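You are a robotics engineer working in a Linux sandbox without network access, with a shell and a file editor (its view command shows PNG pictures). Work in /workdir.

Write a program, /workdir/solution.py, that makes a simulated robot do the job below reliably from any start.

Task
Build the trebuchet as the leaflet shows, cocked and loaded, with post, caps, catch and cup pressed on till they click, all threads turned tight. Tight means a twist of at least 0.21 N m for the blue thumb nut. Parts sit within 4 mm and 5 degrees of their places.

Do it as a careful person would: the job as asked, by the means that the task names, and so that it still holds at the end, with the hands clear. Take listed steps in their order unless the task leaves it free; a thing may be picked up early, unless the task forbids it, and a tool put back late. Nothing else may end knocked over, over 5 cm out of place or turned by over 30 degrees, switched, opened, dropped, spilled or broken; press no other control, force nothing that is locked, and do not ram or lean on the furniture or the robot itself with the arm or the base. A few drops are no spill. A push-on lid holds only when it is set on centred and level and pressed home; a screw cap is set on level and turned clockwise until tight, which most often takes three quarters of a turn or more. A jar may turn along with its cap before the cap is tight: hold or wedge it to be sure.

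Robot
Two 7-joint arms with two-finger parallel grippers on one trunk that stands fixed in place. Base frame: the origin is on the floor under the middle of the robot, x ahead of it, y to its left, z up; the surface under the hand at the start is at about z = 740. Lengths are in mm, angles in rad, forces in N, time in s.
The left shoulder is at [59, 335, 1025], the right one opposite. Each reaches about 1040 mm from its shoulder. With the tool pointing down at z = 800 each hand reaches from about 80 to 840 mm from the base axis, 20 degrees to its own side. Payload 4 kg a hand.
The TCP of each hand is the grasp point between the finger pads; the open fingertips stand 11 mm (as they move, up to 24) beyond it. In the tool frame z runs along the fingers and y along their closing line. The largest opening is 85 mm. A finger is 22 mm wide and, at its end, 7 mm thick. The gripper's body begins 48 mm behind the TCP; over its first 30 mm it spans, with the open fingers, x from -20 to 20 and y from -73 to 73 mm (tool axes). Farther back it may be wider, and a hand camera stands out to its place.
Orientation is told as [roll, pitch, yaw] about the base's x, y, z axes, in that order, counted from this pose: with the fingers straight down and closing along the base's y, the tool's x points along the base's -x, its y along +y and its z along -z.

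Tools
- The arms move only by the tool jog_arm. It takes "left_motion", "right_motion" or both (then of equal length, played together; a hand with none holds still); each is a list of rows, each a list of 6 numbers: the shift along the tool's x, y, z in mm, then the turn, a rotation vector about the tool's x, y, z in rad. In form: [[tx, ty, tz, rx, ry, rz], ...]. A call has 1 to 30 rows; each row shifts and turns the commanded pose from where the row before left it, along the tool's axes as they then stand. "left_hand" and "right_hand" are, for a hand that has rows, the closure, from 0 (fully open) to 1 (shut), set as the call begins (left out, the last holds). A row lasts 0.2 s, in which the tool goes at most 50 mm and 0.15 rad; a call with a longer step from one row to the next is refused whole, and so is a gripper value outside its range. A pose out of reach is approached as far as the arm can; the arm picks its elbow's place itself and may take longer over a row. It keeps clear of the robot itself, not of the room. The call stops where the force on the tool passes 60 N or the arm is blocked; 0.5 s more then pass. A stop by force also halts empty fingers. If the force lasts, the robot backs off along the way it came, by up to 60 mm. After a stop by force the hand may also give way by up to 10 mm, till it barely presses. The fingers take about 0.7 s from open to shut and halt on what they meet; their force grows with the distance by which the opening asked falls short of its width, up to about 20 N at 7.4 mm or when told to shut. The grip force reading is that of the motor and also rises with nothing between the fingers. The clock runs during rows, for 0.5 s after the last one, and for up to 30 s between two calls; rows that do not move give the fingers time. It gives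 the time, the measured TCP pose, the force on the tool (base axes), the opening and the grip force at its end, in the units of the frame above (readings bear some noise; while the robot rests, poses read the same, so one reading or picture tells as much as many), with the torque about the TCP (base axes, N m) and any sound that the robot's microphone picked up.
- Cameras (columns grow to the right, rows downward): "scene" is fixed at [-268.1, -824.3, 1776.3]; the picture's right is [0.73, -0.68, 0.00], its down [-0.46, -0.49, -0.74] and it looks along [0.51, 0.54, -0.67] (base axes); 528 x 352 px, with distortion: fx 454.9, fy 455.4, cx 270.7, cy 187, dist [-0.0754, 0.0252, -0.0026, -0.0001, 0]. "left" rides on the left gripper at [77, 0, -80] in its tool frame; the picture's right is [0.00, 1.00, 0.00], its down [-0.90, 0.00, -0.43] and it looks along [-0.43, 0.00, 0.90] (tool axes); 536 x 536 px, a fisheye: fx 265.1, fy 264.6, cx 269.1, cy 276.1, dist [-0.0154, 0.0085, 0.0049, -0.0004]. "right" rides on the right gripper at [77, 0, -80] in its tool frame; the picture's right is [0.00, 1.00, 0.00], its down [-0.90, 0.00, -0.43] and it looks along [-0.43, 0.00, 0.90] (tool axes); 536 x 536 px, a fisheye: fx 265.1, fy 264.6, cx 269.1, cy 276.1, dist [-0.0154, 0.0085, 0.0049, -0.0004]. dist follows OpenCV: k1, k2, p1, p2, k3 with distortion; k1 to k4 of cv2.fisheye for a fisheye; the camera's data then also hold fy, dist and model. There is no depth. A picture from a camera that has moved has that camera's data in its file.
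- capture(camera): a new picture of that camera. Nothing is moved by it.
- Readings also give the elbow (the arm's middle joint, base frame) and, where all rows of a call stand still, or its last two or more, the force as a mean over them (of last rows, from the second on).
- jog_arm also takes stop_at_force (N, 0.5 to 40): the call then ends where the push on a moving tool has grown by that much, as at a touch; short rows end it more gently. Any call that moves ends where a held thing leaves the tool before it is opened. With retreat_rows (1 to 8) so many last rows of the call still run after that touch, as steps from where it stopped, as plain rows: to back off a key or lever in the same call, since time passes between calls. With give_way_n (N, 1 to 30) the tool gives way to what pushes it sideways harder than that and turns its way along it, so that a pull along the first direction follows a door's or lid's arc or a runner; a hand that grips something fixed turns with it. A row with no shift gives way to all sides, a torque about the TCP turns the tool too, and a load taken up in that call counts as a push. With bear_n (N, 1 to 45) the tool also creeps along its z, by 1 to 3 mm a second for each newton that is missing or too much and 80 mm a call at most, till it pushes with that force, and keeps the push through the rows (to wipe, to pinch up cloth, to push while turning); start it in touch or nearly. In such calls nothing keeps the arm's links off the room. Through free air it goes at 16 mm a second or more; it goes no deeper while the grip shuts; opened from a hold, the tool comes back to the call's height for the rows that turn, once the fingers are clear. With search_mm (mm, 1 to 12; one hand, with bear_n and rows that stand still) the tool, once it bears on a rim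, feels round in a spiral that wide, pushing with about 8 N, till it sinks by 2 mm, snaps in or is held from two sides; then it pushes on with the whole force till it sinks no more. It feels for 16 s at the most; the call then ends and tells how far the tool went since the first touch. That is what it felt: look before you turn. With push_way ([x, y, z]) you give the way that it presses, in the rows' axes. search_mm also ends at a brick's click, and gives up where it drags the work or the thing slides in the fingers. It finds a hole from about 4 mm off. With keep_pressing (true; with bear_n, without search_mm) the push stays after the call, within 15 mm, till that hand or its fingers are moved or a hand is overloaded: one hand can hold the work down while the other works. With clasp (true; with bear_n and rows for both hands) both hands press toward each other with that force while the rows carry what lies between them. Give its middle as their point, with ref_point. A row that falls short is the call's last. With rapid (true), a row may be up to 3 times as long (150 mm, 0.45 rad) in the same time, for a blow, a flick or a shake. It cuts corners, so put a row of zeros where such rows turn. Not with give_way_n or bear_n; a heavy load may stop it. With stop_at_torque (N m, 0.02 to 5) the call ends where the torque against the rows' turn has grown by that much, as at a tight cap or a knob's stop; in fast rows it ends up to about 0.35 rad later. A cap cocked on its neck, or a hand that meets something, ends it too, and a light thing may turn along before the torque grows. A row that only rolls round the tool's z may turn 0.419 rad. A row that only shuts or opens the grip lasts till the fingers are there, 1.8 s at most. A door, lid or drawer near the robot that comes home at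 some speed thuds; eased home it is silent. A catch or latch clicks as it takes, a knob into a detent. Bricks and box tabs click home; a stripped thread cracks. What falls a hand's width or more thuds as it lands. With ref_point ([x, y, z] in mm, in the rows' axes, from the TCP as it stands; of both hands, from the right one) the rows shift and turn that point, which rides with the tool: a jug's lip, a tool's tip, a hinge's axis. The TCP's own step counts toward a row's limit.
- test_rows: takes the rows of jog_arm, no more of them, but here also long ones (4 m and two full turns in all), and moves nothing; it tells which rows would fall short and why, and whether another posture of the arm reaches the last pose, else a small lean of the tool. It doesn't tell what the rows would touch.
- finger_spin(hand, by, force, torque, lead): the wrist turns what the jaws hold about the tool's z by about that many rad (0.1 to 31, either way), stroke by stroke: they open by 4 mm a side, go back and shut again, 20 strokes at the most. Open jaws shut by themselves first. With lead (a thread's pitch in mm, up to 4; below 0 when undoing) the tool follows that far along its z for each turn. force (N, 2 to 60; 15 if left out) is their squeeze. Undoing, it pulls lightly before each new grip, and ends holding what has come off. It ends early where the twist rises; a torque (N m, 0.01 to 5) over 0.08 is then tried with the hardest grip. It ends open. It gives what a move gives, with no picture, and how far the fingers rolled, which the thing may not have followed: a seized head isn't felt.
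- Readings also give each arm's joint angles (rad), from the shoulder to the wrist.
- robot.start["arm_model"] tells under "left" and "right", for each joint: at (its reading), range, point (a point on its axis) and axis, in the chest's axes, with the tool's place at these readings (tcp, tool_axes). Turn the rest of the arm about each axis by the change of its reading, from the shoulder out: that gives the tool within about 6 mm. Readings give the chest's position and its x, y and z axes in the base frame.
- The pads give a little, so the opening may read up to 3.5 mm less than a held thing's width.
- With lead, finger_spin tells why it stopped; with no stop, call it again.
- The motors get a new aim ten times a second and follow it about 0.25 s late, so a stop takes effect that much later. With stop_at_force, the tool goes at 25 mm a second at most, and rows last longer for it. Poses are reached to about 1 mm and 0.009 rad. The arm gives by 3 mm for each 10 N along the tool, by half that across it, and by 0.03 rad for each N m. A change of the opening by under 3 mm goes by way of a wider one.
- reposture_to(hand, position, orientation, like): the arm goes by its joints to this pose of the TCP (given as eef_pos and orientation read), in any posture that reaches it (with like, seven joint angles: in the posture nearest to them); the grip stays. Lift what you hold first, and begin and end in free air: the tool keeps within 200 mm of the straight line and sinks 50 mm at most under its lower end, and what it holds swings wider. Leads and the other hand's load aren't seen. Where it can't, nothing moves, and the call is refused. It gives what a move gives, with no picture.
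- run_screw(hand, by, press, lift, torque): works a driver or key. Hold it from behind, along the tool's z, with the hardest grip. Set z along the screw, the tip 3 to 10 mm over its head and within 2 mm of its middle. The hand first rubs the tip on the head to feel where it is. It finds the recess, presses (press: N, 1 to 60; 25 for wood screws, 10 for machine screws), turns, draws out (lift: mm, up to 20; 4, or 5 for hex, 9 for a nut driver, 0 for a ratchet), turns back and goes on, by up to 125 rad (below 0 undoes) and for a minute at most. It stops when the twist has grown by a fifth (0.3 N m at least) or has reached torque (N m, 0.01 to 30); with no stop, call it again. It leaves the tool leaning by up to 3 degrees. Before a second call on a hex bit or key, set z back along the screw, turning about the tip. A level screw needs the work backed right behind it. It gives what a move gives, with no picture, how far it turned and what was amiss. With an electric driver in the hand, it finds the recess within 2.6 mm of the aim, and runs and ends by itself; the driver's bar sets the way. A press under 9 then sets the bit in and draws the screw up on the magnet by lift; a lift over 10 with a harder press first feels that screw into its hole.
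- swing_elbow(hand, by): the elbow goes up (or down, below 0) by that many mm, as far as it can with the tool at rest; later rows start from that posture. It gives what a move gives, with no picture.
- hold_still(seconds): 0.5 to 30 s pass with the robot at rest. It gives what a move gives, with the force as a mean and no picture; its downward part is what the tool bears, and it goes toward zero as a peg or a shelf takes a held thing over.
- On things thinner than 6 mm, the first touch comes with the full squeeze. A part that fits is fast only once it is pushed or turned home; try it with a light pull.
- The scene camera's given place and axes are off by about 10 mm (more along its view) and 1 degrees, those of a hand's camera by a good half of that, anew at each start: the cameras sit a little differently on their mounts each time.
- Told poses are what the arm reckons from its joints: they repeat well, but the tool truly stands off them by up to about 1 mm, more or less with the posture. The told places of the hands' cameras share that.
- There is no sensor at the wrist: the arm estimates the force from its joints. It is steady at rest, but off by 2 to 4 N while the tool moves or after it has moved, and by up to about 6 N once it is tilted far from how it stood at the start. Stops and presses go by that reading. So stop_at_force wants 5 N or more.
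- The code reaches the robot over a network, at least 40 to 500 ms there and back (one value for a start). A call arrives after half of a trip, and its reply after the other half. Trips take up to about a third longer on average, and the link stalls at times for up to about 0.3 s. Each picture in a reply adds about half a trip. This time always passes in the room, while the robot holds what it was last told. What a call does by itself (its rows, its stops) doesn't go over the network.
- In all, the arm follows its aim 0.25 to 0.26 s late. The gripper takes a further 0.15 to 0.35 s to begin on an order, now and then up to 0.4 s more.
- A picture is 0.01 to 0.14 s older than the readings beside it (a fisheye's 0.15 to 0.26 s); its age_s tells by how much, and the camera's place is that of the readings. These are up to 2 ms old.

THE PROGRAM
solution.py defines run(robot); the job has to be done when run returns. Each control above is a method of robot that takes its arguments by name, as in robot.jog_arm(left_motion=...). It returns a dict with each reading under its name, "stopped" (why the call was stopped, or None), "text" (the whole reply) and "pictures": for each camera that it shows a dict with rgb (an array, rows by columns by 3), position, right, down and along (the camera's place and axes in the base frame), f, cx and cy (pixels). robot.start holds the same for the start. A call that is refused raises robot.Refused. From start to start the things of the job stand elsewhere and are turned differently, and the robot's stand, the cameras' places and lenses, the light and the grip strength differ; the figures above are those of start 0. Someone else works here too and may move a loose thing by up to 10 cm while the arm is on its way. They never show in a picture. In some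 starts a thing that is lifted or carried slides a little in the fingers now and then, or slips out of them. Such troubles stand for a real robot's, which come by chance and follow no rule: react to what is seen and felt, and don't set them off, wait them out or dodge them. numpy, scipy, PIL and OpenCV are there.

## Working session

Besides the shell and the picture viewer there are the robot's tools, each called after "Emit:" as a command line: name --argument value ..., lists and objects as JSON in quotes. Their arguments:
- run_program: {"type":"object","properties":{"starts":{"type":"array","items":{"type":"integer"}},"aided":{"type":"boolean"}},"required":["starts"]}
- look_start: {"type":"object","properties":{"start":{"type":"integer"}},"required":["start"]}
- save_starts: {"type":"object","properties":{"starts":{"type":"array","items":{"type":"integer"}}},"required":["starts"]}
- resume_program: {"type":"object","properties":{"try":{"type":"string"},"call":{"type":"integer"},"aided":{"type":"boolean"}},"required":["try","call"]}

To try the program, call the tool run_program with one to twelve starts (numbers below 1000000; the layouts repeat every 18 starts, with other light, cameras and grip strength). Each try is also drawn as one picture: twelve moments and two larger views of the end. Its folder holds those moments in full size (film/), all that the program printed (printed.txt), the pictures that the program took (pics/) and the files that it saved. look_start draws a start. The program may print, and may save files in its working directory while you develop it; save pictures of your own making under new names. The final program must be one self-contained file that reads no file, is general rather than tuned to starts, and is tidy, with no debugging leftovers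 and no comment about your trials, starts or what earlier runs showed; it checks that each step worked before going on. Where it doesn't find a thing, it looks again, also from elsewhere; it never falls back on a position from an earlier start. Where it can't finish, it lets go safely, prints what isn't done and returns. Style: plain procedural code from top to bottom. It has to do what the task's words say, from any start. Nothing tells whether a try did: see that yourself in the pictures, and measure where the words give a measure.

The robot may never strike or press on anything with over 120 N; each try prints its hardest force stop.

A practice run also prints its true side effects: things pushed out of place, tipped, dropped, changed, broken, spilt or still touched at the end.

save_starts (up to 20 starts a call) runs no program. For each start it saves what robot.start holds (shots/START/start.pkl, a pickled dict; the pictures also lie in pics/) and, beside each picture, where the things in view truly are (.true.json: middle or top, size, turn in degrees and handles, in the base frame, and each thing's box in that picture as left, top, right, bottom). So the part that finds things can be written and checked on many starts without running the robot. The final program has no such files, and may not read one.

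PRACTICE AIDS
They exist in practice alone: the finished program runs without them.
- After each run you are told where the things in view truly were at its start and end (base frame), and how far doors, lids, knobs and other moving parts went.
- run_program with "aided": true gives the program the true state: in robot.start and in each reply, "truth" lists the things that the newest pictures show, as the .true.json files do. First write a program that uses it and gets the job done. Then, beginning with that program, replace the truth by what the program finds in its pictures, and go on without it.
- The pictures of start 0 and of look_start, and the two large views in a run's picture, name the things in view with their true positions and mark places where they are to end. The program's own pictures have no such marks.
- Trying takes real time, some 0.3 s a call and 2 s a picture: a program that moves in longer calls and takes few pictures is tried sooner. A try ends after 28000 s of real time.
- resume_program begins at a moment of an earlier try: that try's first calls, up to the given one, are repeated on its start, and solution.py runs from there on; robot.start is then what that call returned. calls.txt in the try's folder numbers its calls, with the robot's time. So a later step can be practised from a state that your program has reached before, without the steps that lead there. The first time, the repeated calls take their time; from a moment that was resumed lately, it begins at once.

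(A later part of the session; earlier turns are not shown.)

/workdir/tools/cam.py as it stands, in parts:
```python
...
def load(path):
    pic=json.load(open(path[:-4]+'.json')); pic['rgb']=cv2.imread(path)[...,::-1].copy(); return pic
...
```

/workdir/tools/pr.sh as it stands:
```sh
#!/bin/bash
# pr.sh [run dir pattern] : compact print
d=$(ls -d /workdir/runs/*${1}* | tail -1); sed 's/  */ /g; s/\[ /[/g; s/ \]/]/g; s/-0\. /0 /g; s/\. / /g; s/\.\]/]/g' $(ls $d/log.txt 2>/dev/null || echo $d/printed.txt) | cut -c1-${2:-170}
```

```bash
cd /workdir; tools/pr.sh 033_start94 170 | sed -n '/TAKE catch/,/DROPTEST nut/p' | grep -v "judge \(base\|rack\|leaflet\)" | cut -c1-150 | head -210
```

```text
[574s c281 v59] TAKE catch right cost1.7 w5.6 tips[0 0 16.5] [390.4 -137.4 780.9] y137 t0.0 
[578s c284 v60] judge catch 1 1 q0.80 [390.8 -137.1 740] y47 t0.0 err[0.8 -0.1 0.3]
[583s c286 v60] down free [-0.1 -0.6 -0.6] r0.1 F [-0.3 1.5 -0.7]
[589s c291 v61] taken 6.1 [-0.3 0 0.2]
[596s c294 v62] inhand s0.77 [0.1 -0.1 -0.5] [0 0 -0.7] err[-0.2 -0.1 0.1] tilt1
[600s c296 v62] > jog_arm {'stop_at_force': 6} heard: snap | stopped in row 10 (right hand): the force on the tool changed by as much as was asked; th
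[600s c296 v62] down TOUCH [-0.5 -0.5 0.4] r0.5 F [-1.4 0.7 -0.1]
[606s c301 v63] judge catch 1 1 q0.85 [520.6 -181.1 900] y-90 t0.2 err[0.6 0.9 0.3]
[606s c301 v63] IS_SEATED True
[606s c301 v63] TAKE cap left cost3.4 w34.5 tips[0 0 1.9] [472.7 411.7 765.2] y-139 t0.0 
[619s c305 v64] judge cap 1 1 q0.88 [472.5 412.1 740] y130 t0.0 err[0.5 0.1 0.4]
[623s c307 v64] down free [-0.4 -1.1 -0.3] r0.3 F [-1.5 -0.2 1.8]
[630s c312 v65] taken 34.9 [0.9 0 0]
[639s c316 v66] inhand s0.86 [0.1 0.2 -0.1] [-0.3 0.1 0.5] err[-0.9 -0.8 -0.5]
[643s c318 v66] down free [0.1 0 0.8] r0.7 F [-1.2 0.4 3.3]
[645s c319 v66] > jog_arm {'bear_n': 8} heard: snap
[645s c319 v66] press 8 {} [-0.2 0.2 -0.8] F [-1.7 0 8]
[650s c324 v67] judge cap 1 1 q0.71 [552.7 -36.8 905] y-90 t0.1 err[-0.3 -0.8 -0.6]
[650s c324 v67] IS_SEATED True
[650s c324 v67] TAKE cap left cost4.3 w14.5 tips[-6 0 6.1] [394.1 -60.6 770.6] y169 t0.0 
[661s c328 v68] judge cap 1 1 q0.78 [399.5 -61.5 740] y-11 t0.0 err[0.5 -0.5 0.4]
[665s c330 v68] down free [-0.5 0.2 -0.8] r0.3 F [-1 0.4 1.2]
[672s c335 v69] taken 14.5 [0.5 0 0.4]
[674s c336 v69] > jog_arm {} stopped in row 10 (left hand): the held thing left the tool; the commanded pose is now the measured one
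[674s c336 v69] PUT False
[700s c351 v72] judge cap 3 10 q0.69 [407.3 -54.5 747.1] y-7 t90.0 err[0.4 0.1 0.1] tilt180
[700s c351 v72] judge cap 3 10 q0.73 [406.5 -62.1 737.2] y173 t1.3 err[0.5 0.1 -2.4] tilt180
[700s c351 v72] SEEK None
[700s c351 v72] TAKE cap right cost14.7 w34.5 tips[0 2.1 9.5] [404 -80.4 765.7] y83 t45.0 RELAY [372 -88 740] y180 t0.0
[714s c354 v73] judge cap 1 1 q0.73 [406.7 -54 747.1] y-7 t90.0 err[-0.2 0.7 0.1] tilt180
[714s c354 v73] NOT TAKEN 46.8 
[714s c354 v73] TAKE cap left cost17.9 w14.5 tips[-6.2 0 5.1] [394.7 -59.9 766.7] y173 t45.0 RELAY [389.2 49.2 757.2] y-18 t90.0
[731s c358 v74] judge cap 1 1 q0.86 [406.8 -62.5 754.5] y170 t0.0 err[0.8 -0.5 0.1] tilt180
[736s c360 v74] down free [0.2 -0.1 0.3] r0.4 F [-1.8 0.3 1.2]
[742s c365 v75] taken 14.5 [-0.3 0 -0.3]
[749s c368 v76] inhand s0.78 [-3.1 0.4 2.8] [0.5 0 0.6] err[-0.6 0.8 -6] tilt90
[753s c370 v76] down free [0.5 -0.8 -5.3] r0.3 F [-2.1 2.1 1.1]
[757s c373 v76] TAKE cap left cost11.1 w14.5 tips[-7.1 0 8.8] [370.8 30.8 767.4] y-135 t45.0 RELAY [384 44 740] y90 t0.0
[770s c377 v77] judge cap 1 1 q0.95 [390.7 48.6 757.2] y163 t90.0 err[0.3 0.5 0.2] tilt90
[772s c379 v77] down free [-29.8 -29.2 44.3] r2.0 F [0.5 -0.4 2.5]
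[773s c380 v77] BACK_OFF False
[773s c380 v77] NOT TAKEN 26.9 
[773s c380 v77] TAKE cap right cost11.1 w14.5 tips[-7.1 0 8.8] [371.6 30.8 767.4] y-137 t45.0 RELAY [372 -88 740] y-90 t0.0
[790s c383 v77] BACK_OFF False
[794s c384 v77] NOT TAKEN 85.3 
[811s c395 v80] judge cap 3 10 q0.72 [390 48.3 757.2] y-102 t90.0 err[-0.3 0.1 0.2] tilt90
[811s c395 v80] judge cap 3 10 q0.73 [389.9 48.2 758.2] y-48 t90.0 err[-0.3 0 1.2] tilt90
[811s c395 v80] SEEK None
[811s c395 v80] TAKE cap left cost12.6 w14.5 tips[-7.1 0 8.8] [371.4 29.9 767.4] y-135 t45.0 RELAY [384 44 740] y90 t0.0
[827s c399 v81] judge cap 1 1 q0.90 [390.4 48.9 757.2] y147 t90.0 err[0.1 0.7 0.2] tilt90
[829s c401 v81] down free [-25.9 -26.2 37.9] r2.6 F [-0.5 -1.5 2.8]
[831s c402 v81] BACK_OFF False
[831s c402 v81] NOT TAKEN 26.0 
[831s c402 v81] TAKE cap right cost12.6 w14.5 tips[-7.1 0 8.8] [371.5 30.8 767.4] y-136 t45.0 RELAY [372 -88 740] y-90 t0.0
[844s c405 v81] BACK_OFF False
[852s c407 v81] > reposture_to {'hand': 'right', 'position': [330, -450, 1060], 'orientation': [0, 0, -0.7], 'like': [-0.4, 0.1, 0, 1.8, 0, 1.3, 2.8]}
[852s c407 v81] NOT TAKEN 85.3 
[852s c407 v81] TAKE cap right cost12.7 w14.5 tips[7.1 0 8.8] [372.5 29.8 767.4] y44 t45.2 RELAY [384 44 740] y0 t0.0
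[862s c409 v81] BACK_OFF False
[866s c410 v81] NOT TAKEN 85.3 
[884s c421 v84] judge cap 3 10 q0.77 [389.7 48.3 757.2] y-102 t90.0 err[-0.5 0.1 0.2] tilt90
[884s c421 v84] judge cap 3 10 q0.77 [389.6 48.3 757.4] y-81 t89.6 err[-0.5 0 0.5] tilt90
[884s c421 v84] SEEK None
[884s c421 v84] TAKE cap left cost14.1 w14.5 tips[-7.1 0 8.8] [371.3 29.7 767.4] y-135 t45.0 RELAY [384 44 740] y90 t0.0
[900s c425 v85] judge cap 1 1 q0.91 [390.6 49.2 757.2] y67 t90.0 err[0.3 1 0.2] tilt90
[902s c427 v85] down free [-27.3 -28.8 39.3] r1.8 F [-1.4 -1.4 1.6]
[903s c428 v85] BACK_OFF False
[903s c428 v85] NOT TAKEN 26.0 
[903s c428 v85] TAKE cap left cost14.1 w14.5 tips[-14 0 7.4] [385.3 44 767.7] y-136 t0.0 RELAY [378.8 38.8 757.2] y162 t90.0
[911s c431 v86] judge cap 1 1 q0.85 [390.5 48.5 757.2] y111 t90.0 err[0 0.5 0.2] tilt90
[916s c433 v86] down free [0.4 -0.2 -0.5] r0.3 F [-1.2 -0.2 1.8]
[922s c438 v87] taken 14.7 [0 0 0.3]
[929s c440 v87] PUT False
[936s c443 v88] inhand s1.00 [0 0.1 -0.9] [0.2 -0.2 -0.3] err[1 0.1 0.4] tilt90
[940s c445 v88] down TOUCH [0.8 -0.2 0.4] r0.1 F [-0.9 0.8 2]
[963s c459 v91] SEEK_BASE None
[963s c459 v91] TAKE cap right cost14.1 w14.5 tips[-7.1 0 8.8] [371.4 30.8 767.8] y-137 t45.0 RELAY [396 116 740] y-90 t0.0
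[985s c462 v91] BACK_OFF False
[994s c464 v91] > reposture_to {'hand': 'right', 'position': [330, -450, 1060], 'orientation': [0, 0, -0.7], 'like': [-0.4, 0.1, 0, 1.8, 0, 1.3, 2.8]}
[994s c464 v91] NOT TAKEN 84.8 
[994s c464 v91] TAKE cap left cost14.1 w14.5 tips[-14 0 7.4] [385.1 43.6 768.1] y-137 t0.0 RELAY [396 123.4 757.2] y27 t90.0
[1004s c467 v92] judge cap 1 1 q0.88 [390.8 48 757.6] y125 t90.0 err[0.3 0 0.6] tilt90
[1008s c469 v92] down free [1 0.5 0.1] r0.2 F [-1.9 0.3 0.5]
[1015s c474 v93] taken 14.5 [-0.7 0 0.1]
[1019s c477 v94] inhand s1.00 [-0.2 0 -0.7] [-0.1 0.1 0] err[0 0.6 0.8] tilt91
[1023s c479 v94] down TOUCH [-0.1 0.2 1] r0.5 F [-1.5 1.1 1.4]
[1027s c482 v94] TAKE cap right cost11.6 w14.5 tips[7.1 0 8.8] [396 97.3 768.4] y90 t45.0 RELAY [384 44 740] y0 t0.0
[1042s c486 v95] judge cap 1 1 q0.89 [395.3 124.1 758.2] y155 t90.0 err[-0.4 0.7 1.2] tilt90
[1046s c488 v95] down free [-0.1 0.1 0.3] r0.3 F [-1 -1.1 1.1]
[1052s c493 v96] taken 14.7 [0.3 0 -0.3]
[1061s c494 v96] PUT False
[1067s c497 v97] inhand s0.77 [0.4 -0.3 -0.4] [0.1 -0.4 -0.4] err[-0.7 1.2 1.2] tilt90
[1071s c499 v97] down free [0.6 0.7 0.1] r0.3 F [-3.1 -0.8 3.1]
[1097s c513 v100] SEEK_BASE None
[1097s c513 v100] TAKE cap left cost11.6 w14.5 tips[-7.1 0 8.8] [396.4 98.3 768.5] y-87 t45.0 RELAY [384 44 740] y90 t0.0
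[1118s c518 v101] judge cap 1 1 q0.91 [396.9 123 758.3] y-11 t90.0 err[-0.1 -1.4 1.3] tilt90
[1122s c520 v101] down free [-0.2 -0.3 -0] r0.4 F [1.5 0.3 2.7]
[1128s c525 v102] taken 14.7 [-0.1 0 0]
[1134s c528 v103] inhand s0.90 [0.7 0.3 -0.5] [0.4 0 0] err[-0.4 0.4 3.1] tilt1
[1138s c530 v103] down TOUCH [0 -0.1 3] r0.1 F [-3.5 1.8 -0.3]
[1139s c531 v103] press 8 {} [0.1 -0.4 -0.2] F [-5 2.8 8.6]
[1142s c534 v104] inhand s0.92 [0.3 1.3 -1.6] [1.1 -0.3 1.4] err[-0.6 1.7 3.5] tilt1
[1145s c536 v104] down TOUCH [0.9 0 3.5] r0.1 F [-3.4 2 -1]
[1146s c537 v104] press 8 {} [-0.2 0 -0.2] F [-2.8 2.4 8.9]
[1149s c540 v105] inhand s0.75 [-3.4 0.2 -0.8] [0.4 14 0.7] err[-0.2 -0.8 3.1] tilt2
[1152s c542 v105] down TOUCH [0.2 -0.2 7.1] r0.2 F [-1.6 2.4 -0.5]
[1154s c543 v105] press 8 {} [0.4 -0.2 -0.5] F [-3.1 3.2 9.1]
[1156s c546 v106] inhand s1.00 [-5.1 0.2 2.1] [0 13.9 0.1] err[0 -1.1 -0.7] tilt15
[1159s c548 v106] down TOUCH [0.2 0.1 3.7] r0.2 F [-1.9 1.8 0.9]
[1161s c549 v106] press 8 {} [0.3 -0.2 -0.4] F [-3.2 2.6 8.3]
[1162s c550 v106] PUT False
[1168s c553 v107] inhand s0.90 [-0.7 0.1 1.5] [0.1 -0.3 0.8] err[-0.1 0.1 0.1] tilt90
[1171s c555 v107] down free [0 -0.1 -0.7] r0.2 F [-0.1 -0.6 5.8]
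[1171s c555 v107] DROPTEST cap FAILED 521
[1172s c556 v107] down TOUCH [0 -0.1 -0.7] r0.1 F [-0.2 -0.1 4.4]
[1176s c559 v107] TAKE disc right cost2.4 w39.5 tips[0 0 1.8] [537 -529.1 764.6] y-105 t0.0 
[1194s c565 v108] judge disc 1 1 q0.79 [537.1 -528.8 740] y75 t0.0 err[0.1 -0.8 0.5]
[1199s c567 v108] down free [-0.4 -0.3 0.5] r0.3 F [-2.8 0.7 0.8]
[1206s c572 v109] taken 39.7 [0.5 0 -0.5]
[1214s c574 v109] PUT False
[1222s c578 v110] inhand s0.61 [0.3 0.2 0.2] [0.7 -0.7 -0.1] err[-0.3 -0.8 0.1]
[1226s c580 v110] down TOUCH [0.6 -0.2 -0.2] r0.1 F [-0.8 0.6 0.5]
[1252s c594 v113] SEEK_BASE None
[1252s c594 v113] TAKE disc right cost2.4 w39.5 tips[0 0 1.8] [537.1 -528.7 764.6] y-105 t0.0 
[1271s c595 v113] > reposture_to {'hand': 'left', 'position': [330, 450, 1060], 'orientation': [0, 0, 0.7], 'like': [-0.4, 0.1, 0, 1.8, 0, 1.3, 2.8]} 
[1283s c599 v114] judge disc 1 1 q0.81 [538 -528.6 740] y75 t0.0 err[0 -0.6 0.5]
[1287s c601 v114] down free [0.4 0.3 0.3] r0.2 F [-3.1 0.5 -1.8]
[1294s c606 v115] taken 39.7 [-0.2 0 0.1]
[1302s c608 v115] PUT False
[1312s c612 v116] inhand s0.64 [0.4 -0.1 0.2] [0.4 -0.8 -0.1] err[-0.5 -0.7 -0.3]
[1315s c614 v116] down free [0.2 -0.1 -0.4] r0.5 F [-2.9 1.5 2.6]
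[1339s c628 v119] SEEK_BASE None
[1339s c628 v119] TAKE disc right cost2.4 w39.5 tips[0 0 1.8] [363.6 -235.3 764.6] y150 t0.0 
[1347s c631 v120] judge disc 1 1 q0.85 [362.6 -235 740] y-30 t0.0 err[-0.4 0 0.5]
[1352s c633 v120] down free [0.3 0.1 0.4] r0.1 F [-2.7 0 -0.3]
[1358s c638 v121] taken 39.7 [-0.4 0 -0.6]
[1363s c639 v121] PUT False
[1368s c642 v122] inhand s0.68 [-0.3 -0.7 0.2] [-0.7 0.3 -0.1] err[0.4 0.2 -0.6]
[1372s c644 v122] down TOUCH [0.3 -0.2 -0.2] r0.4 F [-1 0.4 -0.2]
[1396s c658 v125] SEEK_BASE None
[1396s c658 v125] TAKE disc right cost2.4 w39.5 tips[0 0 1.8] [362.7 -234.9 764.6] y150 t0.0 
[1409s c662 v126] judge disc 1 1 q0.88 [363 -234.8 740] y-30 t0.0 err[0 0.2 0.5]
[1414s c664 v126] down free [-0.4 0.1 -0.6] r0.4 F [-1.3 -0.8 0.3]
[1420s c669 v127] taken 39.7 [0.3 0 0.3]
[1424s c670 v127] PUT False
[1430s c673 v128] inhand s0.62 [-0.1 -0.7 0.2] [-0.9 0 0] err[0.5 -0.5 -0.7]
[1434s c675 v128] down TOUCH [-0.2 -0.1 -0] r0.3 F [-1.3 -0.1 0.5]
[1456s c689 v131] SEEK_BASE None
[1456s c689 v131] TAKE disc right cost2.4 w39.5 tips[0 0 1.8] [538 -528.5 764.6] y-105 t0.0 
[1466s c692 v132] judge disc 1 1 q0.80 [538.4 -528.7 740] y75 t0.0 err[0.4 -0.7 0.5]
[1470s c694 v132] down free [0.6 -0.1 -0.5] r0.2 F [-1.2 1.4 0.2]
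[1477s c699 v133] taken 39.7 [0.1 0 0.1]
[1484s c701 v133] PUT False
[1492s c704 v134] inhand s0.65 [0.4 -0.3 0] [0.1 -0.8 -0] err[0.6 -0.7 0.1]
[1495s c706 v134] down free [0.7 0.3 0.1] r0.5 F [-1.9 0.5 2.9]
[1520s c720 v137] SEEK_BASE None
[1520s c720 v137] TAKE disc right cost2.4 w39.5 tips[0 0 1.8] [538.4 -528.6 764.6] y-105 t0.0 
[1535s c724 v138] judge disc 1 1 q0.76 [538.8 -528.3 740.1] y74 t0.0 err[-0.2 -1.3 0.6]
[1539s c726 v138] down free [-0.1 0.5 0.6] r0.3 F [-2.5 1.6 0.6]
[1546s c731 v139] taken 38.9 [-0.4 0 -0.5]
[1554s c733 v139] PUT False
[1561s c736 v140] inhand s0.61 [0.1 0 0.1] [0.6 -0.6 -0.1] err[-0.5 -1.1 -0.1]
[1564s c738 v140] down free [0.4 -0.1 -0] r0.4 F [-2.6 -1.3 1.8]
[1590s c752 v143] SEEK_BASE None
[1590s c752 v143] TAKE disc right cost2.4 w39.5 tips[0 0 1.8] [362.8 -234.9 764.5] y150 t0.0 
[1598s c755 v144] judge disc 1 1 q0.84 [362.5 -234.6 740] y-30 t0.0 err[-0.5 0.4 0.5]
[1602s c757 v144] down free [-0.7 -0.7 0.4] r0.4 F [-0.9 -0.2 1.7]
[1609s c762 v145] taken 39.7 [0.4 0 -0.6]
[1616s c764 v145] PUT False
[1623s c767 v146] inhand s0.63 [-0.4 -0.6 0.2] [-0.5 0.1 0] err[0.2 -0.2 -0.8] tilt1
[1626s c769 v146] down free [0.1 0 -0.2] r0.4 F [-2.7 0.1 2.8]
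[1650s c783 v149] SEEK_BASE None
[1650s c783 v149] TAKE disc left cost2.4 w39.5 tips[0 0 1.8] [362.7 -234.6 764.5] y151 t0.0 
[1668s c786 v149] > reposture_to {'hand': 'right', 'position': [330, -450, 1060], 'orientation': [0, 0, -0.7], 'like': [-0.4, 0.1, 0, 1.8, 0, 1.3, 2.8
[1675s c789 v150] judge disc 1 1 q0.84 [363.3 -234.7 740] y-29 t0.0 err[0.3 -0.7 0.5]
[1679s c791 v150] down free [-0.2 0 -0] r0.3 F [-1.5 0.7 1.8]
[1686s c796 v151] taken 39.7 [0.4 0 -0.2]
[1697s c800 v152] inhand s0.73 [-0.1 0.8 0.1] [1 0.1 0] err[0.4 -0.7 0.4]
[1697s c800 v152] DROPTEST disc FAILED 521
[1702s c801 v152] down TOUCH [0.3 -0.6 0.2] r1.0 F [-1.4 0.9 1.7]
[1705s c804 v152] DROPTEST disc FAILED 0
[1705s c804 v152] DROPTEST disc FAILED 0
[1705s c804 v152] DROPTEST nut FAILED 0
```

```bash
cd /workdir; ls runs/033_start94 | grep -v pkl; sed -n '570,580p' runs/033_start94/calls.txt | cut -c1-400; python3 - <<'E'
import pickle, numpy as np
np.set_printoptions(precision=2, suppress=True, linewidth=200)
for n in [60,62,63,70,72,73,76,77,78,80,81,84,85,88,91,92,95,96,97,100,101,108,109,110,113,114,116,120,122,126,128,146,150]:
    d=pickle.load(open(f'runs/033_start94/v{n:03d}.pkl','rb')); r=d['r']
    print(n,d['hand'][0], 'L',np.array(r['left_joint angles']),'R',np.array(r['right_joint angles']), np.array(r[d['hand']+'_eef_pos']).round(), np.array(r[d['hand']+'_elbow']).round())
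d=pickle.load(open('shots/0/start.pkl','rb'))
for j in d['arm_model']['right']['joints'] if 'joints' in d['arm_model']['right'] else d['arm_model']['right'].items(): print(j)
print({k:v for k,v in d['arm_model']['right'].items() if k!='joints'})
E
```

```text
calls.txt
film
film.png
log.txt
pics
printed.txt
solution.py
570 1202.3 s jog_arm
571 1203.5 s hold_still
572 1205.7 s jog_arm
573 1212.7 s jog_arm
574 1213.7 s jog_arm
575 1220.5 s jog_arm
576 1221.4 s jog_arm
577 1222.5 s hold_still
578 1222.7 s capture
579 1224.3 s jog_arm
580 1226.5 s jog_arm
60 r L [-0.58 -0.01 -0.17  1.82  0.    1.34  2.86] R [ 0.34  0.49 -0.24  2.01  0.18  0.67  1.7 ] [ 390. -138.  841.] [ 246. -269. 1397.]
62 r L [-0.58 -0.01 -0.17  1.82  0.    1.34  2.86] R [ 0.54  0.48  0.36  1.49 -0.18  1.21 -0.13] [ 520. -182.  975.] [ 232. -235. 1397.]
63 r L [-0.58 -0.01 -0.17  1.82  0.    1.34  2.86] R [ 0.56  0.46  0.39  1.44 -0.18  1.28 -0.16] [ 520. -181. 1001.] [ 222. -234. 1401.]
70 r L [-0.13 -0.03  0.29  1.85  0.01  1.32  2.86] R [ 0.56  0.41 -0.14  1.68  0.06  1.06  2.39] [405. -59. 950.] [ 203. -247. 1412.]
72 r L [-0.13 -0.03  0.29  1.85  0.01  1.32  2.86] R [ 1.19  0.47  0.77  1.7  -0.36  1.12 -1.2 ] [404. -59. 950.] [ 138. -153. 1399.]
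73 r L [-0.13 -0.03  0.29  1.85  0.01  1.32  2.86] R [-0.14  0.74 -0.14  2.31 -1.55  0.69  3.01] [ 398. -123.  808.] [ 339. -375. 1337.]
76 l L [ 0.47  0.95  0.38  1.66  2.2  -1.35 -0.35] R [-0.24 -0.03  0.18  1.84  0.01  1.32  2.86] [398.  59. 794.] [ 369.  181. 1268.]
77 l L [ 1.77  2.09  2.44  1.7   1.79 -2.01 -0.85] R [-0.24 -0.03  0.18  1.84  0.01  1.32  2.86] [342.   2. 812.] [  4. -30. 813.]
78 l L [ 1.55  1.04  1.78  1.72  2.13 -1.67  0.29] R [ 1.18 -0.3   1.29  1.86  0.3   1.38  2.48] [384.  42. 949.] [  80.  -36. 1232.]
80 l L [ 1.44  1.33  2.12  1.73  1.93 -2.05 -3.06] R [ 1.18 -0.3   1.29  1.86  0.3   1.38  2.48] [386.  44. 950.] [ 129.  -74. 1120.]
81 l L [ 1.78  2.08  2.41  1.68  1.81 -1.99 -0.9 ] R [ 1.18 -0.3   1.29  1.86  0.3   1.38  2.48] [342.  -0. 813.] [ -1. -31. 818.]
84 l L [ 1.44  1.33  2.12  1.72  1.93 -2.05 -3.06] R [-0.74 -0.01 -0.31  1.83 -0.01  1.33  2.88] [386.  44. 950.] [ 130.  -74. 1120.]
85 l L [ 1.78  2.08  2.41  1.68  1.81 -1.99 -0.9 ] R [-0.74 -0.01 -0.31  1.83 -0.01  1.33  2.88] [343.  -1. 811.] [  0. -30. 815.]
88 l L [ 1.51  1.3   1.58  1.91  1.84 -1.49 -0.36] R [-0.74 -0.01 -0.31  1.83 -0.01  1.33  2.88] [385.  43. 792.] [  96.  -76. 1132.]
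91 l L [ 1.1   1.09  1.83  0.72  1.71 -2.05 -3.06] R [-0.74 -0.01 -0.31  1.83 -0.01  1.33  2.88] [ 518.  -86. 1058.] [ 241.    1. 1216.]
92 l L [ 1.49  0.97  1.32  1.89  2.11 -1.19 -0.53] R [-0.27 -0.03  0.14  1.84  0.01  1.32  2.85] [385.  44. 827.] [ 100.  -18. 1258.]
95 r L [ 1.26  0.19  1.94  1.85  2.96 -1.36  0.02] R [ 0.15  0.81 -0.44  2.1  -1.74  0.4   2.85] [396.  55. 811.] [ 361. -291. 1316.]
96 r L [ 1.26  0.19  1.94  1.85  2.96 -1.36  0.02] R [ 0.29  0.93 -0.36  2.   -1.84  0.43  2.93] [396.  98. 769.] [ 384. -240. 1277.]
97 r L [ 1.26  0.19  1.94  1.85  2.96 -1.36  0.02] R [ 1.28  1.26  1.23  2.04 -2.    1.7   2.38] [396.  98. 792.] [ 184.   53. 1147.]
100 r L [ 1.26  0.19  1.94  1.85  2.96 -1.36  0.02] R [ 1.11  0.84  1.53  1.18 -0.87  1.8  -0.92] [ 517.  -87. 1058.] [ 212.  -51. 1301.]
101 l L [ 1.5   1.58  1.65  1.25  2.31 -1.83 -1.73] R [ 1.15 -0.29  1.28  1.86  0.28  1.37  2.5 ] [398.  56. 810.] [ 104.  -89. 1013.]
108 r L [ 1.13  0.3   1.94  1.87  2.86 -1.4   0.17] R [ 2.42 -0.77  2.67  1.57  0.42  0.9  -1.73] [ 536. -529.  825.] [ 290. -510. 1328.]
109 r L [ 1.13  0.3   1.94  1.87  2.86 -1.4   0.17] R [ 2.41 -0.88  2.66  1.61  0.53  0.79 -1.82] [ 537. -529.  765.] [ 313. -533. 1294.]
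110 r L [ 1.13  0.3   1.94  1.87  2.86 -1.4   0.17] R [ 2.19 -1.    2.19  1.61  0.92  1.03 -2.11] [ 538. -529.  790.] [ 276. -609. 1255.]
113 r L [ 1.13  0.3   1.94  1.87  2.86 -1.4   0.17] R [ 3.   -0.94  1.52  1.18  0.99  1.83  1.8 ] [ 518.  -88. 1058.] [ 394. -365. 1279.]
114 r L [-0.29 -0.02  0.13  1.84  0.01  1.33  2.85] R [ 2.4  -0.78  2.63  1.58  0.45  0.9  -1.76] [ 536. -528.  824.] [ 287. -516. 1326.]
116 r L [-0.29 -0.02  0.13  1.84  0.01  1.33  2.85] R [ 2.24 -0.95  2.31  1.6   0.82  0.97 -2.05] [ 536. -528.  789.] [ 282. -588. 1273.]
120 r L [-0.29 -0.02  0.13  1.84  0.01  1.33  2.85] R [ 2.52 -1.03  1.65  2.27  1.18  1.18  1.07] [ 363. -236.  823.] [ 357. -529. 1247.]
122 r L [-0.29 -0.02  0.13  1.84  0.01  1.33  2.85] R [ 2.56 -1.34  1.51  2.29  1.36  1.47  0.91] [ 363. -234.  789.] [ 408. -545. 1125.]
126 r L [-0.29 -0.02  0.13  1.84  0.01  1.33  2.85] R [ 2.57 -1.41  1.31  2.26  1.28  1.66  0.89] [ 364. -234.  824.] [ 415. -544. 1099.]
128 r L [-0.29 -0.02  0.13  1.84  0.01  1.33  2.85] R [ 2.56 -1.14  1.7   2.29  1.31  1.2   0.99] [ 362. -235.  789.] [ 382. -529. 1208.]
146 r L [-0.29 -0.02  0.13  1.84  0.01  1.33  2.85] R [ 2.59 -1.48  1.38  2.29  1.38  1.66  0.86] [ 362. -234.  791.] [ 423. -539. 1069.]
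150 l L [ 0.91  1.03 -0.45  0.97  0.41  1.22  2.36] R [-0.28 -0.03  0.14  1.84  0.    1.32  2.86] [ 362. -235.  825.] [ 287.   50. 1242.]
('at', [-0.34505, 0.53966, -1.02032, 1.3919, 0.45832, 1.45735, 2.48011])
('range', [[-3.05433, 3.05433], [-2.19911, 2.19911], [-3.05433, 3.05433], [0.03491, 2.53073], [-3.05433, 3.05433], [-2.04204, 2.04204], [-3.05433, 3.05433]])
('point', [[60.0, -330.0, -128.4], [58.2, -335.1, 0.0], [157.8, -377.6, 180.5], [256.2, -409.5, 363.8], [416.7, -277.8, 343.2], [499.7, -213.2, 331.4], [500.0, -213.2, 163.9]])
('axis', [[0.0, 0.0, 1.0], [0.3382, 0.9411, 0.0], [-0.4836, 0.1738, -0.8579], [-0.5111, 0.7396, 0.4379], [-0.7853, -0.6089, 0.1119], [-0.613, 0.7901, -0.002], [-0.0023, 0.0007, 1.0]])
('slides', [False, False, False, False, False, False, False])
('tcp', [500.3, -213.3, 21.9])
('tool_axes', [[-1.0, 0.0017, -0.0023], [0.0017, 1.0, -0.0007], [0.0023, -0.0007, -1.0]])
{'at': [-0.34505, 0.53966, -1.02032, 1.3919, 0.45832, 1.45735, 2.48011], 'range': [[-3.05433, 3.05433], [-2.19911, 2.19911], [-3.05433, 3.05433], [0.03491, 2.53073], [-3.05433, 3.05433], [-2.04204, 2.04204], [-3.05433, 3.05433]], 'point': [[60.0, -330.0, -128.4], [58.2, -335.1, 0.0], [157.8, -377.6, 180.5], [256.2, -409.5, 363.8], [416.7, -277.8, 343.2], [499.7, -213.2, 331.4], [500.0, -213.2, 163.9]], 'axis': [[0.0, 0.0, 1.0], [0.3382, 0.9411, 0.0], [-0.4836, 0.1738, -0.8579], [-0.5111, 0.7396, 0.4379], [-0.7853, -0.6089, 0.1119], [-0.613, 0.7901, -0.002], [-0.0023, 0.0007, 1.0]], 'slides': [False, False, False, False, False, False, False], 'tcp': [500.3, -213.3, 21.9], 'tool_axes': [[-1.0, 0.0017, -0.0023], [0.0017, 1.0, -0.0007], [0.0023, -0.0007, -1.0]]}
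```

```bash
cd /workdir; tools/pr.sh 033_start98 170 | sed -n '/DROPTEST post/,/DROPTEST cap  *FAILED/p' | grep -v "judge \(base\|rack\|leaflet\)" | cut -c1-140 | tail -n +16 | head -130
```

```text
[754s c318 v66] down TOUCH [0.8 -0.2 0] r0.5 F [0.3 -0.9 2.5]
[756s c319 v66] > jog_arm {'bear_n': 8} heard: snap
[756s c319 v66] press 8 {} [0.1 0.1 -1.1] F [1.9 0 6.5]
[763s c324 v67] judge catch 1 1 q0.83 [570.6 -22.6 900] y-89 t0.1 err[-0.4 -0.7 0.3]
[763s c324 v67] IS_SEATED True
[763s c324 v67] TAKE cap left cost3.5 w34.5 tips[0 0 1.9] [663.5 499.5 765.2] y11 t0.0 
[771s c327 v68] judge cap 1 1 q0.83 [663.1 499.9 740] y-78 t0.0 err[0.1 -0.1 0.4]
[777s c329 v68] down free [-0.2 0.8 0.1] r0.4 F [-0.4 -0.7 1]
[784s c334 v69] taken 34.5 [0.1 0 -0.1]
[788s c335 v69] DROP 0.58 [629 271.4 858.1]
[792s c337 v69] PUT False
[820s c351 v72] judge cap 3 10 q0.45 [624.9 247.9 757.2] y-33 t90.0 err[4.4 7.3 -4.8] tilt90
[820s c351 v72] judge cap 3 10 q0.63 [618.6 233.5 753.6] y-83 t83.7 err[5.2 5.9 -9.2] tilt90
[820s c351 v72] SEEK None
[820s c351 v72] TAKE cap left cost3.6 w34.5 tips[0 0 1.9] [428.7 136.9 765.2] y-177 t0.0 
[832s c354 v73] judge cap 1 1 q0.89 [428.6 136.6 740] y93 t0.0 err[-0.4 -0.4 0.4]
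[837s c356 v73] down free [-0.3 0 -0.1] r0.2 F [0.4 -0.2 -0.6]
[845s c361 v74] taken 34.5 [0.1 0 0]
[855s c365 v75] inhand s0.91 [-0.1 0 -0.2] [-0.1 0.4 -0.4] err[-1.1 -0.6 -0.5]
[860s c367 v75] > jog_arm {'stop_at_force': 6} heard: snap
[860s c367 v75] down free [0.4 0.2 0.1] r0.2 F [-1 -1.3 3.9]
[867s c372 v76] judge cap 1 1 q0.81 [606.4 122.6 905] y-90 t0.1 err[-0.6 -0.4 -0.6]
[867s c372 v76] IS_SEATED True
[867s c372 v76] DROPTEST cap dropped ok 104
[896s c383 v79] judge cap 3 10 q0.47 [618.4 235.5 752.2] y-56 t90.0 err[5 7.9 -9.8] tilt90
[896s c383 v79] judge cap 3 10 q0.60 [618.5 233.5 754] y-80 t83.3 err[5.2 5.8 -8.8] tilt90
[896s c383 v79] SEEK None
[924s c394 v82] judge cap 3 10 q0.41 [615.9 247.7 757.2] y64 t90.0 err[5.6 10.5 -4.8] tilt90
[924s c394 v82] judge cap 3 10 q0.61 [618.6 233.6 753.8] y-80 t83.6 err[5.4 5.9 -9.1] tilt90
[924s c394 v82] SEEK None
[951s c405 v85] judge cap 3 10 q0.43 [618.4 235.5 752.2] y-52 t90.0 err[4.9 8 -9.8] tilt90
[951s c405 v85] judge cap 3 10 q0.54 [627.9 235.2 754.3] y-99 t85.4 err[4.4 4.7 -8.3] tilt90
[951s c405 v85] judge cap 3 10 q0.38 [617.9 234.8 764.2] y-34 t90.0 err[4.2 7.4 2.2] tilt90
[951s c405 v85] judge cap 3 10 q0.53 [628.8 236.6 753.7] y-81 t85.0 err[5.3 6.1 -9] tilt90
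[951s c405 v85] SEEK None
[981s c416 v88] judge cap 3 10 q0.38 [618.4 234.7 757.2] y-23 t90.0 err[4.8 7.3 -4.8] tilt90
[981s c416 v88] judge cap 3 10 q0.51 [606.5 216.4 764.4] y-56 t87.8 err[-6.5 -11.4 2.1] tilt90
[981s c416 v88] judge cap 3 10 q0.46 [623.4 244.8 751.7] y-128 t72.8 err[2 5.3 -8.2] tilt90
[981s c416 v88] judge cap 3 10 q0.65 [616.9 233.9 770.3] y60 t3.5 err[0.2 -0.4 0.9] tilt90
[981s c416 v88] SEEK None
[981s c416 v88] TAKE cap left cost19.6 w14.5 tips[-1.1 0 6.3] [625.6 250.3 780.9] y-123 t46.0 RELAY [432 192.6 757.2] y90 t90.0
[1002s c420 v89] judge cap 1 1 q0.56 [617.1 234.4 770.3] y-120 t3.5 err[0.4 0.1 0.9] tilt90
[1002s c420 v89] NOT TAKEN 26.7 
[1002s c420 v89] TAKE cap left cost19.6 w14.8 tips[1.1 -1.1 7.4] [625.9 250.7 780.9] y-124 t46.0 RELAY [444 -83.4 757.2] y-153 t90.0
[1012s c423 v90] judge cap 1 1 q0.68 [624 230.5 763.3] y60 t86.6 err[0.6 0.1 0.9] tilt90
[1012s c423 v90] NOT TAKEN 26.7 
[1037s c434 v93] judge cap 3 10 q0.59 [617.2 233.5 755.3] y60 t0.0 err[0.2 -0.5 0.7] tilt90
[1037s c434 v93] judge cap 3 10 q0.60 [617.6 233.2 754.8] y60 t3.1 err[0.3 -0.5 0.2] tilt90
[1037s c434 v93] SEEK None
[1037s c434 v93] TAKE cap left cost7.1 w14.5 tips[-6.6 0 8.7] [623.6 244.7 787.7] y60 t15.0 
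[1047s c437 v94] judge cap 1 1 q0.77 [616.6 234.5 755.3] y-121 t0.0 err[-0.4 0.5 0.7] tilt90
[1047s c437 v94] NOT TAKEN 26.1 
[1047s c437 v94] TAKE cap left cost18.9 w14.8 tips[2.1 -2.1 7.4] [626.7 251.1 782.1] y-121 t45.0 RELAY [444 -83.4 757.2] y-153 t90.0
[1063s c441 v95] judge cap 1 1 q0.86 [623.9 230.3 762.7] y60 t90.0 err[0.5 0.1 0.7] tilt90
[1063s c441 v95] NOT TAKEN 26.1 
[1063s c441 v95] TAKE cap left cost18.9 w14.5 tips[2.1 0 5.3] [627.3 250.9 782.1] y60 t45.0 RELAY [432 3.4 757.2] y27 t90.0
[1079s c445 v96] judge cap 1 1 q0.62 [618 235 770.1] y59 t0.0 err[1 1 0.7] tilt90
[1079s c445 v96] NOT TAKEN 26.1 
[1103s c456 v99] judge cap 3 10 q0.43 [617.5 234.6 757.2] y-25 t90.0 err[4.1 7.1 -4.8] tilt90
[1103s c456 v99] judge cap 3 10 q0.52 [627.5 235.3 754.6] y-103 t86.5 err[4.1 5 -7.8] tilt90
[1103s c456 v99] judge cap 3 10 q0.47 [615.9 233.4 782.1] y60 t0.0 err[-1.1 -0.6 12.7] tilt90
[1103s c456 v99] judge cap 3 10 q0.60 [616.8 233.5 770.7] y60 t3.0 err[0 -0.9 1.3] tilt90
[1103s c456 v99] SEEK None
[1103s c456 v99] TAKE cap left cost20.0 w14.5 tips[-2.1 0 5.3] [626.1 250.9 782.2] y-122 t46.5 RELAY [432 192.6 757.2] y90 t90.0
[1119s c459 v100] judge cap 1 1 q0.61 [617.6 234.7 770.7] y-121 t3.0 err[0.8 0.3 1.3] tilt90
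[1125s c461 v100] down free [0.8 -0.3 -0.2] r0.4 F [-0.1 -0.4 1.6]
[1132s c466 v101] taken 15.3 [-0.3 0 -0.2]
[1144s c470 v102] inhand s0.88 [-1.4 -0.4 -1.2] [-0.4 5.5 0.2] err[-0.1 -3.3 0.8] tilt91
[1148s c472 v102] down TOUCH [-0.2 0.4 1.6] r0.2 F [0.2 -1.2 2.8]
[1150s c473 v102] press 8 {} [0 -0.2 -0.2] F [-1.1 -1.2 8.5]
[1156s c476 v102] TAKE cap left cost11.1 w14.5 tips[7.1 0 8.8] [432 218.7 768.9] y-90 t45.0 RELAY [420 164 740] y45 t0.0
[1164s c479 v103] judge cap 1 1 q0.36 [430.7 191.5 758.6] y-35 t90.0 err[-1.1 -7.2 1.6] tilt90
[1164s c479 v103] judge cap 1 6 q0.33 [434.4 200.4 740] y94 t0.0 err[1.4 -5.6 -9.6] tilt90
[1164s c479 v103] NOT TAKEN 26.7 
[1164s c479 v103] TAKE cap right cost11.1 w14.5 tips[-7.1 0 8.8] [413.5 201.9 768.9] y171 t45.0 RELAY [444 -76 740] y-90 t0.0
[1179s c481 v103] > reposture_to {'hand': 'left', 'position': [330, 450, 1060], 'orientation': [0, 0, 0.7], 'like': [-0.4, 0.1, 0, 1.8, 0, 1
[1186s c484 v104] judge cap 1 1 q0.07 [439.1 196.5 758.6] y160 t90.0 err[-1.2 -8.3 1.6] tilt90
[1186s c484 v104] judge cap 1 10 q0.62 [444.7 203.5 740] y169 t0.0 err[11.7 -2.5 -9.6] tilt90
[1186s c484 v104] NOT TAKEN 26.7 
[1186s c484 v104] TAKE cap left cost3.4 w34.5 tips[0 0 1.9] [444.7 203.5 765.2] y-101 t0.0 
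[1198s c488 v105] judge cap 1 1 q0.07 [443.3 202.5 740] y166 t0.0 err[10.3 -3.5 -9.6] tilt90
[1198s c488 v105] judge cap 1 5 q0.48 [431.3 209.4 740] y94 t0.0 err[-1.7 3.4 -9.6] tilt90
[1198s c488 v105] NOT TAKEN 45.9 
[1221s c499 v108] judge cap 3 10 q0.71 [439.9 205.8 757.2] y-23 t90.0 err[-0.5 -0.3 0.2] tilt90
[1221s c499 v108] judge cap 3 10 q0.72 [432 198.4 757.4] y-46 t89.8 err[-0.7 -0.2 0.4] tilt90
[1221s c499 v108] SEEK None
[1221s c499 v108] TAKE cap right cost11.1 w14.5 tips[-7.1 0 8.8] [413.8 205.5 767.4] y-179 t45.0 RELAY [432 200 740] y-90 t0.0
[1241s c504 v109] judge cap 1 1 q0.86 [442.4 207.3 757.2] y-141 t90.0 err[2 1 0.2] tilt90
[1246s c506 v109] down free [0.2 -0.1 -0.3] r0.1 F [2 -0.2 -1.1]
[1254s c511 v110] taken 14.7 [-0.1 0 0.2]
[1262s c514 v111] inhand s0.92 [-0.6 0.2 0.4] [-0.5 0 0.6] err[0.3 1 -2.1] tilt2
[1267s c516 v111] down TOUCH [-0.3 -0.2 -1] r0.3 F [-0.4 0.8 1.5]
[1271s c519 v111] DROPTEST cap FAILED 404
```

```bash
cd /workdir; tools/pr.sh 033_start96 170 | sed -n '/TAKE post/,$p' | grep -v "judge \(base\|rack\|leaflet\)" | cut -c1-140 | head -64; echo; tools/pr.sh 033_start93 170 | sed -n '/TAKE post/,$p' | cut -c1-140 | head -14
```

```text
[361s c178 v39] TAKE post left cost0.3 w16 tips[0 -3.6 113.5] [537.6 156.3 877.1] y-70 t15.0 
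[370s c182 v40] judge post 1 1 q0.83 [537.1 159.1 740] y-159 t0.0 err[0.1 2.1 0.3]
[374s c184 v40] down free [0.1 0.5 -0.2] r0.2 F [-1.6 -0.5 2.4]
[380s c189 v41] taken 15.7 [0.1 0 -0.1]
[382s c190 v41] DROP 0.25 [557.4 122.3 942.9]
[385s c192 v41] PUT False
[408s c206 v44] judge post 3 10 q0.48 [545.2 72.9 748] y-4 t90.0 err[1.4 0.8 0] tilt90
[408s c206 v44] judge post 3 10 q0.56 [545.1 71.8 748.1] y-60 t89.1 err[1.3 -0.3 1.3] tilt90
[408s c206 v44] SEEK None
[408s c206 v44] TAKE post right cost6.0 w16 tips[-0.4 0 46.9] [496.4 30.5 766.8] y45 t43.9 
[429s c211 v45] judge post 1 1 q0.60 [543.4 70.5 748.1] y-60 t89.1 err[-0.5 -1.5 1.3] tilt90
[434s c213 v45] down free [0.9 0.4 -0.3] r0.2 F [-0.6 -1.5 -0.4]
[440s c218 v46] taken 15.7 [0.7 0 0.7]
[448s c221 v47] inhand s0.94 [0.3 0 0.5] [0 0.2 -0.2] err[0.3 -1 0.7] tilt1
[448s c221 v47] base [-1.2 -1] err[0.1 -0.3 2.1]
[454s c223 v47] > jog_arm {'stop_at_force': 6} heard: snap | stopped in row 15 (right hand): the force on the tool changed by as much as was
[454s c223 v47] down TOUCH [-0.1 -0.9 0.3] r0.3 F [-0.3 -1.2 0]
[460s c228 v48] judge post 1 1 q0.57 [647.6 -33.8 755.2] y88 t0.0 err[0.6 1.2 0.5]
[460s c228 v48] IS_SEATED True
[460s c228 v48] DROPTEST post dropped ok 98
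[460s c228 v48] TAKE arm left cost4.3 w16.2 tips[-24.4 0 -2.3] [778.6 106.6 773.9] y-91 t15.8 
[477s c233 v49] judge arm 1 1 q0.67 [780.1 76.6 752.5] y-91 t1.1 err[1.6 2.5 0.7]
[483s c235 v49] down free [-0.2 -0.6 -0.6] r0.3 F [0.2 2 0.5]
[489s c240 v50] taken 16.5 [0.9 0 -0.8]
[491s c241 v50] DROP 0.27 [776.9 107.3 849.1]
[494s c243 v50] PUT False
[517s c257 v53] judge arm 3 9 q0.30 [823 76.3 740.2] y-100 t0.0 err[4 2.5 -7.7] tilt3
[517s c257 v53] judge arm 3 9 q0.52 [819.9 75.7 748.6] y-101 t2.9 err[1.3 3.2 0.7] tilt3
[517s c257 v53] judge arm 3 10 q0.03 [844.5 210.7 816.5] y76 t0.0 err[25.5 136.5 14.3] tilt3
[517s c257 v53] judge arm 3 10 q0.04 [843.4 209.8 819.3] y77 t6.9 err[27 137.5 17.3] tilt3
[517s c257 v53] SEEK None
[517s c257 v53] TAKE arm right cost7.4 w16.2 tips[-20.9 0 3.7] [818.3 81 769.2] y79 t43.1 
[556s c262 v54] judge arm 1 1 q0.43 [818 72.5 748.2] y-101 t3.1 err[-0.7 0.1 0.3] tilt3
[556s c262 v54] judge arm 1 6 q0.57 [804.7 4.9 752.6] y80 t0.0 err[-14.3 -69.3 4.8] tilt3
[556s c262 v54] NOT TAKEN 28.4 
[556s c262 v54] TAKE arm right cost14.0 w16.2 tips[-15.6 0 8.9] [798.3 -22.2 782.7] y80 t30.4 RELAY [504 92.2 740.2] y90 t0.0
[561s c265 v55] judge arm 1 1 q0.50 [807.1 13.5 752.2] y79 t3.3 err[-12.9 -59.4 4.3] tilt3
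[561s c265 v55] NOT TAKEN 28.4 
[561s c265 v55] TAKE arm right cost12.7 w16.2 tips[-15.8 0 8.8] [799.9 -17.7 779.6] y-99 t42.8 RELAY [504 104.2 740.2] y90 t0.0
[572s c269 v56] judge arm 1 1 q0.30 [808.6 15.9 751.7] y79 t9.9 err[-14.7 -56.4 3.4] tilt3
[572s c269 v56] judge arm 1 5 q0.35 [817.9 69.7 752.6] y-101 t0.0 err[-1.1 -4.1 4.8] tilt3
[572s c269 v56] NOT TAKEN 28.4 
[607s c282 v59] judge arm 3 10 q0.32 [821.2 77.7 740.2] y-101 t0.0 err[2.2 3.9 -7.6] tilt3
[607s c282 v59] judge arm 3 10 q0.54 [820.3 76.5 747.6] y-101 t3.0 err[1.5 4.1 -0.3] tilt3
[607s c282 v59] judge arm 3 10 q0.02 [727.6 -27.9 816.5] y-132 t0.0 err[-91.3 -101.8 14.3] tilt3
[607s c282 v59] judge arm 3 10 q0.02 [728.1 -27.8 816.2] y-132 t6.4 err[-92.3 -99.1 14.2] tilt3
[607s c282 v59] SEEK None
[607s c282 v59] TAKE arm right cost7.7 w16.2 tips[-20 0 4.6] [818.3 80.9 769.1] y79 t43.1 
[641s c287 v60] judge arm 1 1 q0.45 [818.3 72.7 747.7] y-101 t3.0 err[-0.3 0.3 -0.2] tilt3
[641s c287 v60] judge arm 1 6 q0.61 [805.8 10.9 752.6] y79 t0.0 err[-13.2 -63.3 4.8] tilt3
[641s c287 v60] NOT TAKEN 28.1 
[641s c287 v60] TAKE arm right cost13.0 w16.2 tips[-14.2 0 6.5] [799.7 -14.8 780.2] y79 t30.4 RELAY [504 104.2 740.2] y90 t0.0
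[646s c290 v61] judge arm 1 1 q0.58 [808.7 23 752] y79 t3.9 err[-11.4 -49.7 4.1] tilt3
[646s c290 v61] NOT TAKEN 28.1 
[646s c290 v61] TAKE arm right cost12.2 w16.2 tips[-15.8 0 8.8] [801.4 -8 779.6] y-98 t42.5 RELAY [504 104.2 740.2] y90 t0.0
[657s c294 v62] judge arm 1 1 q0.35 [812 33.5 750.8] y79 t10.3 err[-11.3 -38.4 2.6] tilt3
[657s c294 v62] judge arm 1 6 q0.37 [812.9 44 752.6] y-101 t0.0 err[-6.1 -29.8 4.8] tilt3
[657s c294 v62] NOT TAKEN 28.1 
[691s c307 v65] judge arm 3 9 q0.36 [820.7 77.8 740.2] y-101 t0.0 err[1.7 4 -7.6] tilt3
[691s c307 v65] judge arm 3 9 q0.61 [820.1 76.2 747.8] y-101 t2.8 err[1.3 3.7 -0.1] tilt3
[691s c307 v65] SEEK None
[691s c307 v65] TAKE arm right cost7.7 w16.2 tips[-20 0 4.6] [818.1 80.6 769.3] y79 t43.3 
[718s c312 v66] judge arm 1 1 q0.44 [818 73 747.9] y-101 t3.0 err[-0.7 0.5 0] tilt3
[718s c312 v66] judge arm 1 6 q0.65 [811.2 41.6 752.6] y79 t0.0 err[-7.8 -32.6 4.8] tilt3

[425s c209 v45] TAKE post right cost0.0 w16 tips[0 0 113] [476.1 84.2 877.5] y50 t0.0 
[439s c214 v46] judge post 1 1 q0.79 [476.1 83.2 740] y-38 t0.0 err[0.1 -0.8 0.3]
[443s c216 v46] down free [-0.6 0.3 0.1] r0.2 F [-0.3 -1.1 -0.1]
[450s c221 v47] taken 16.0 [-0.2 0 -0.1]
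[452s c222 v47] DROP 0.43 [515.2 29 945.1]
[454s c224 v47] > jog_arm {'right_hand': 1.0} heard: thud
[454s c224 v47] PUT False
[466s c232 v48] TRUTH arm catch [409 55 754] 8.0 0
[477s c238 v50] judge post 3 10 q0.03 [561.4 -22.3 770.8] y-176 t90.0 err[283.8 213.7 762.8] tilt90
[477s c238 v50] judge post 3 10 q0.01 [562.1 -21.7 773] y-175 t87.0 err[283.8 214.2 760.9] tilt90
[477s c238 v50] judge post 3 10 q0.05 [544.4 135.8 782.8] y7 t90.0 err[281.8 218.1 774.8] tilt90
[477s c238 v50] judge post 3 10 q0.06 [545.1 136.2 773] y6 t87.8 err[281.7 218.5 768] tilt90
[536s c270 v60] judge post 13 10 q0.13 [688.1 -562.3 740] y10 t0.0 
[536s c270 v60] judge post 13 10 q0.12 [585.1 -504.2 755.5] y-15 t90.0 
```

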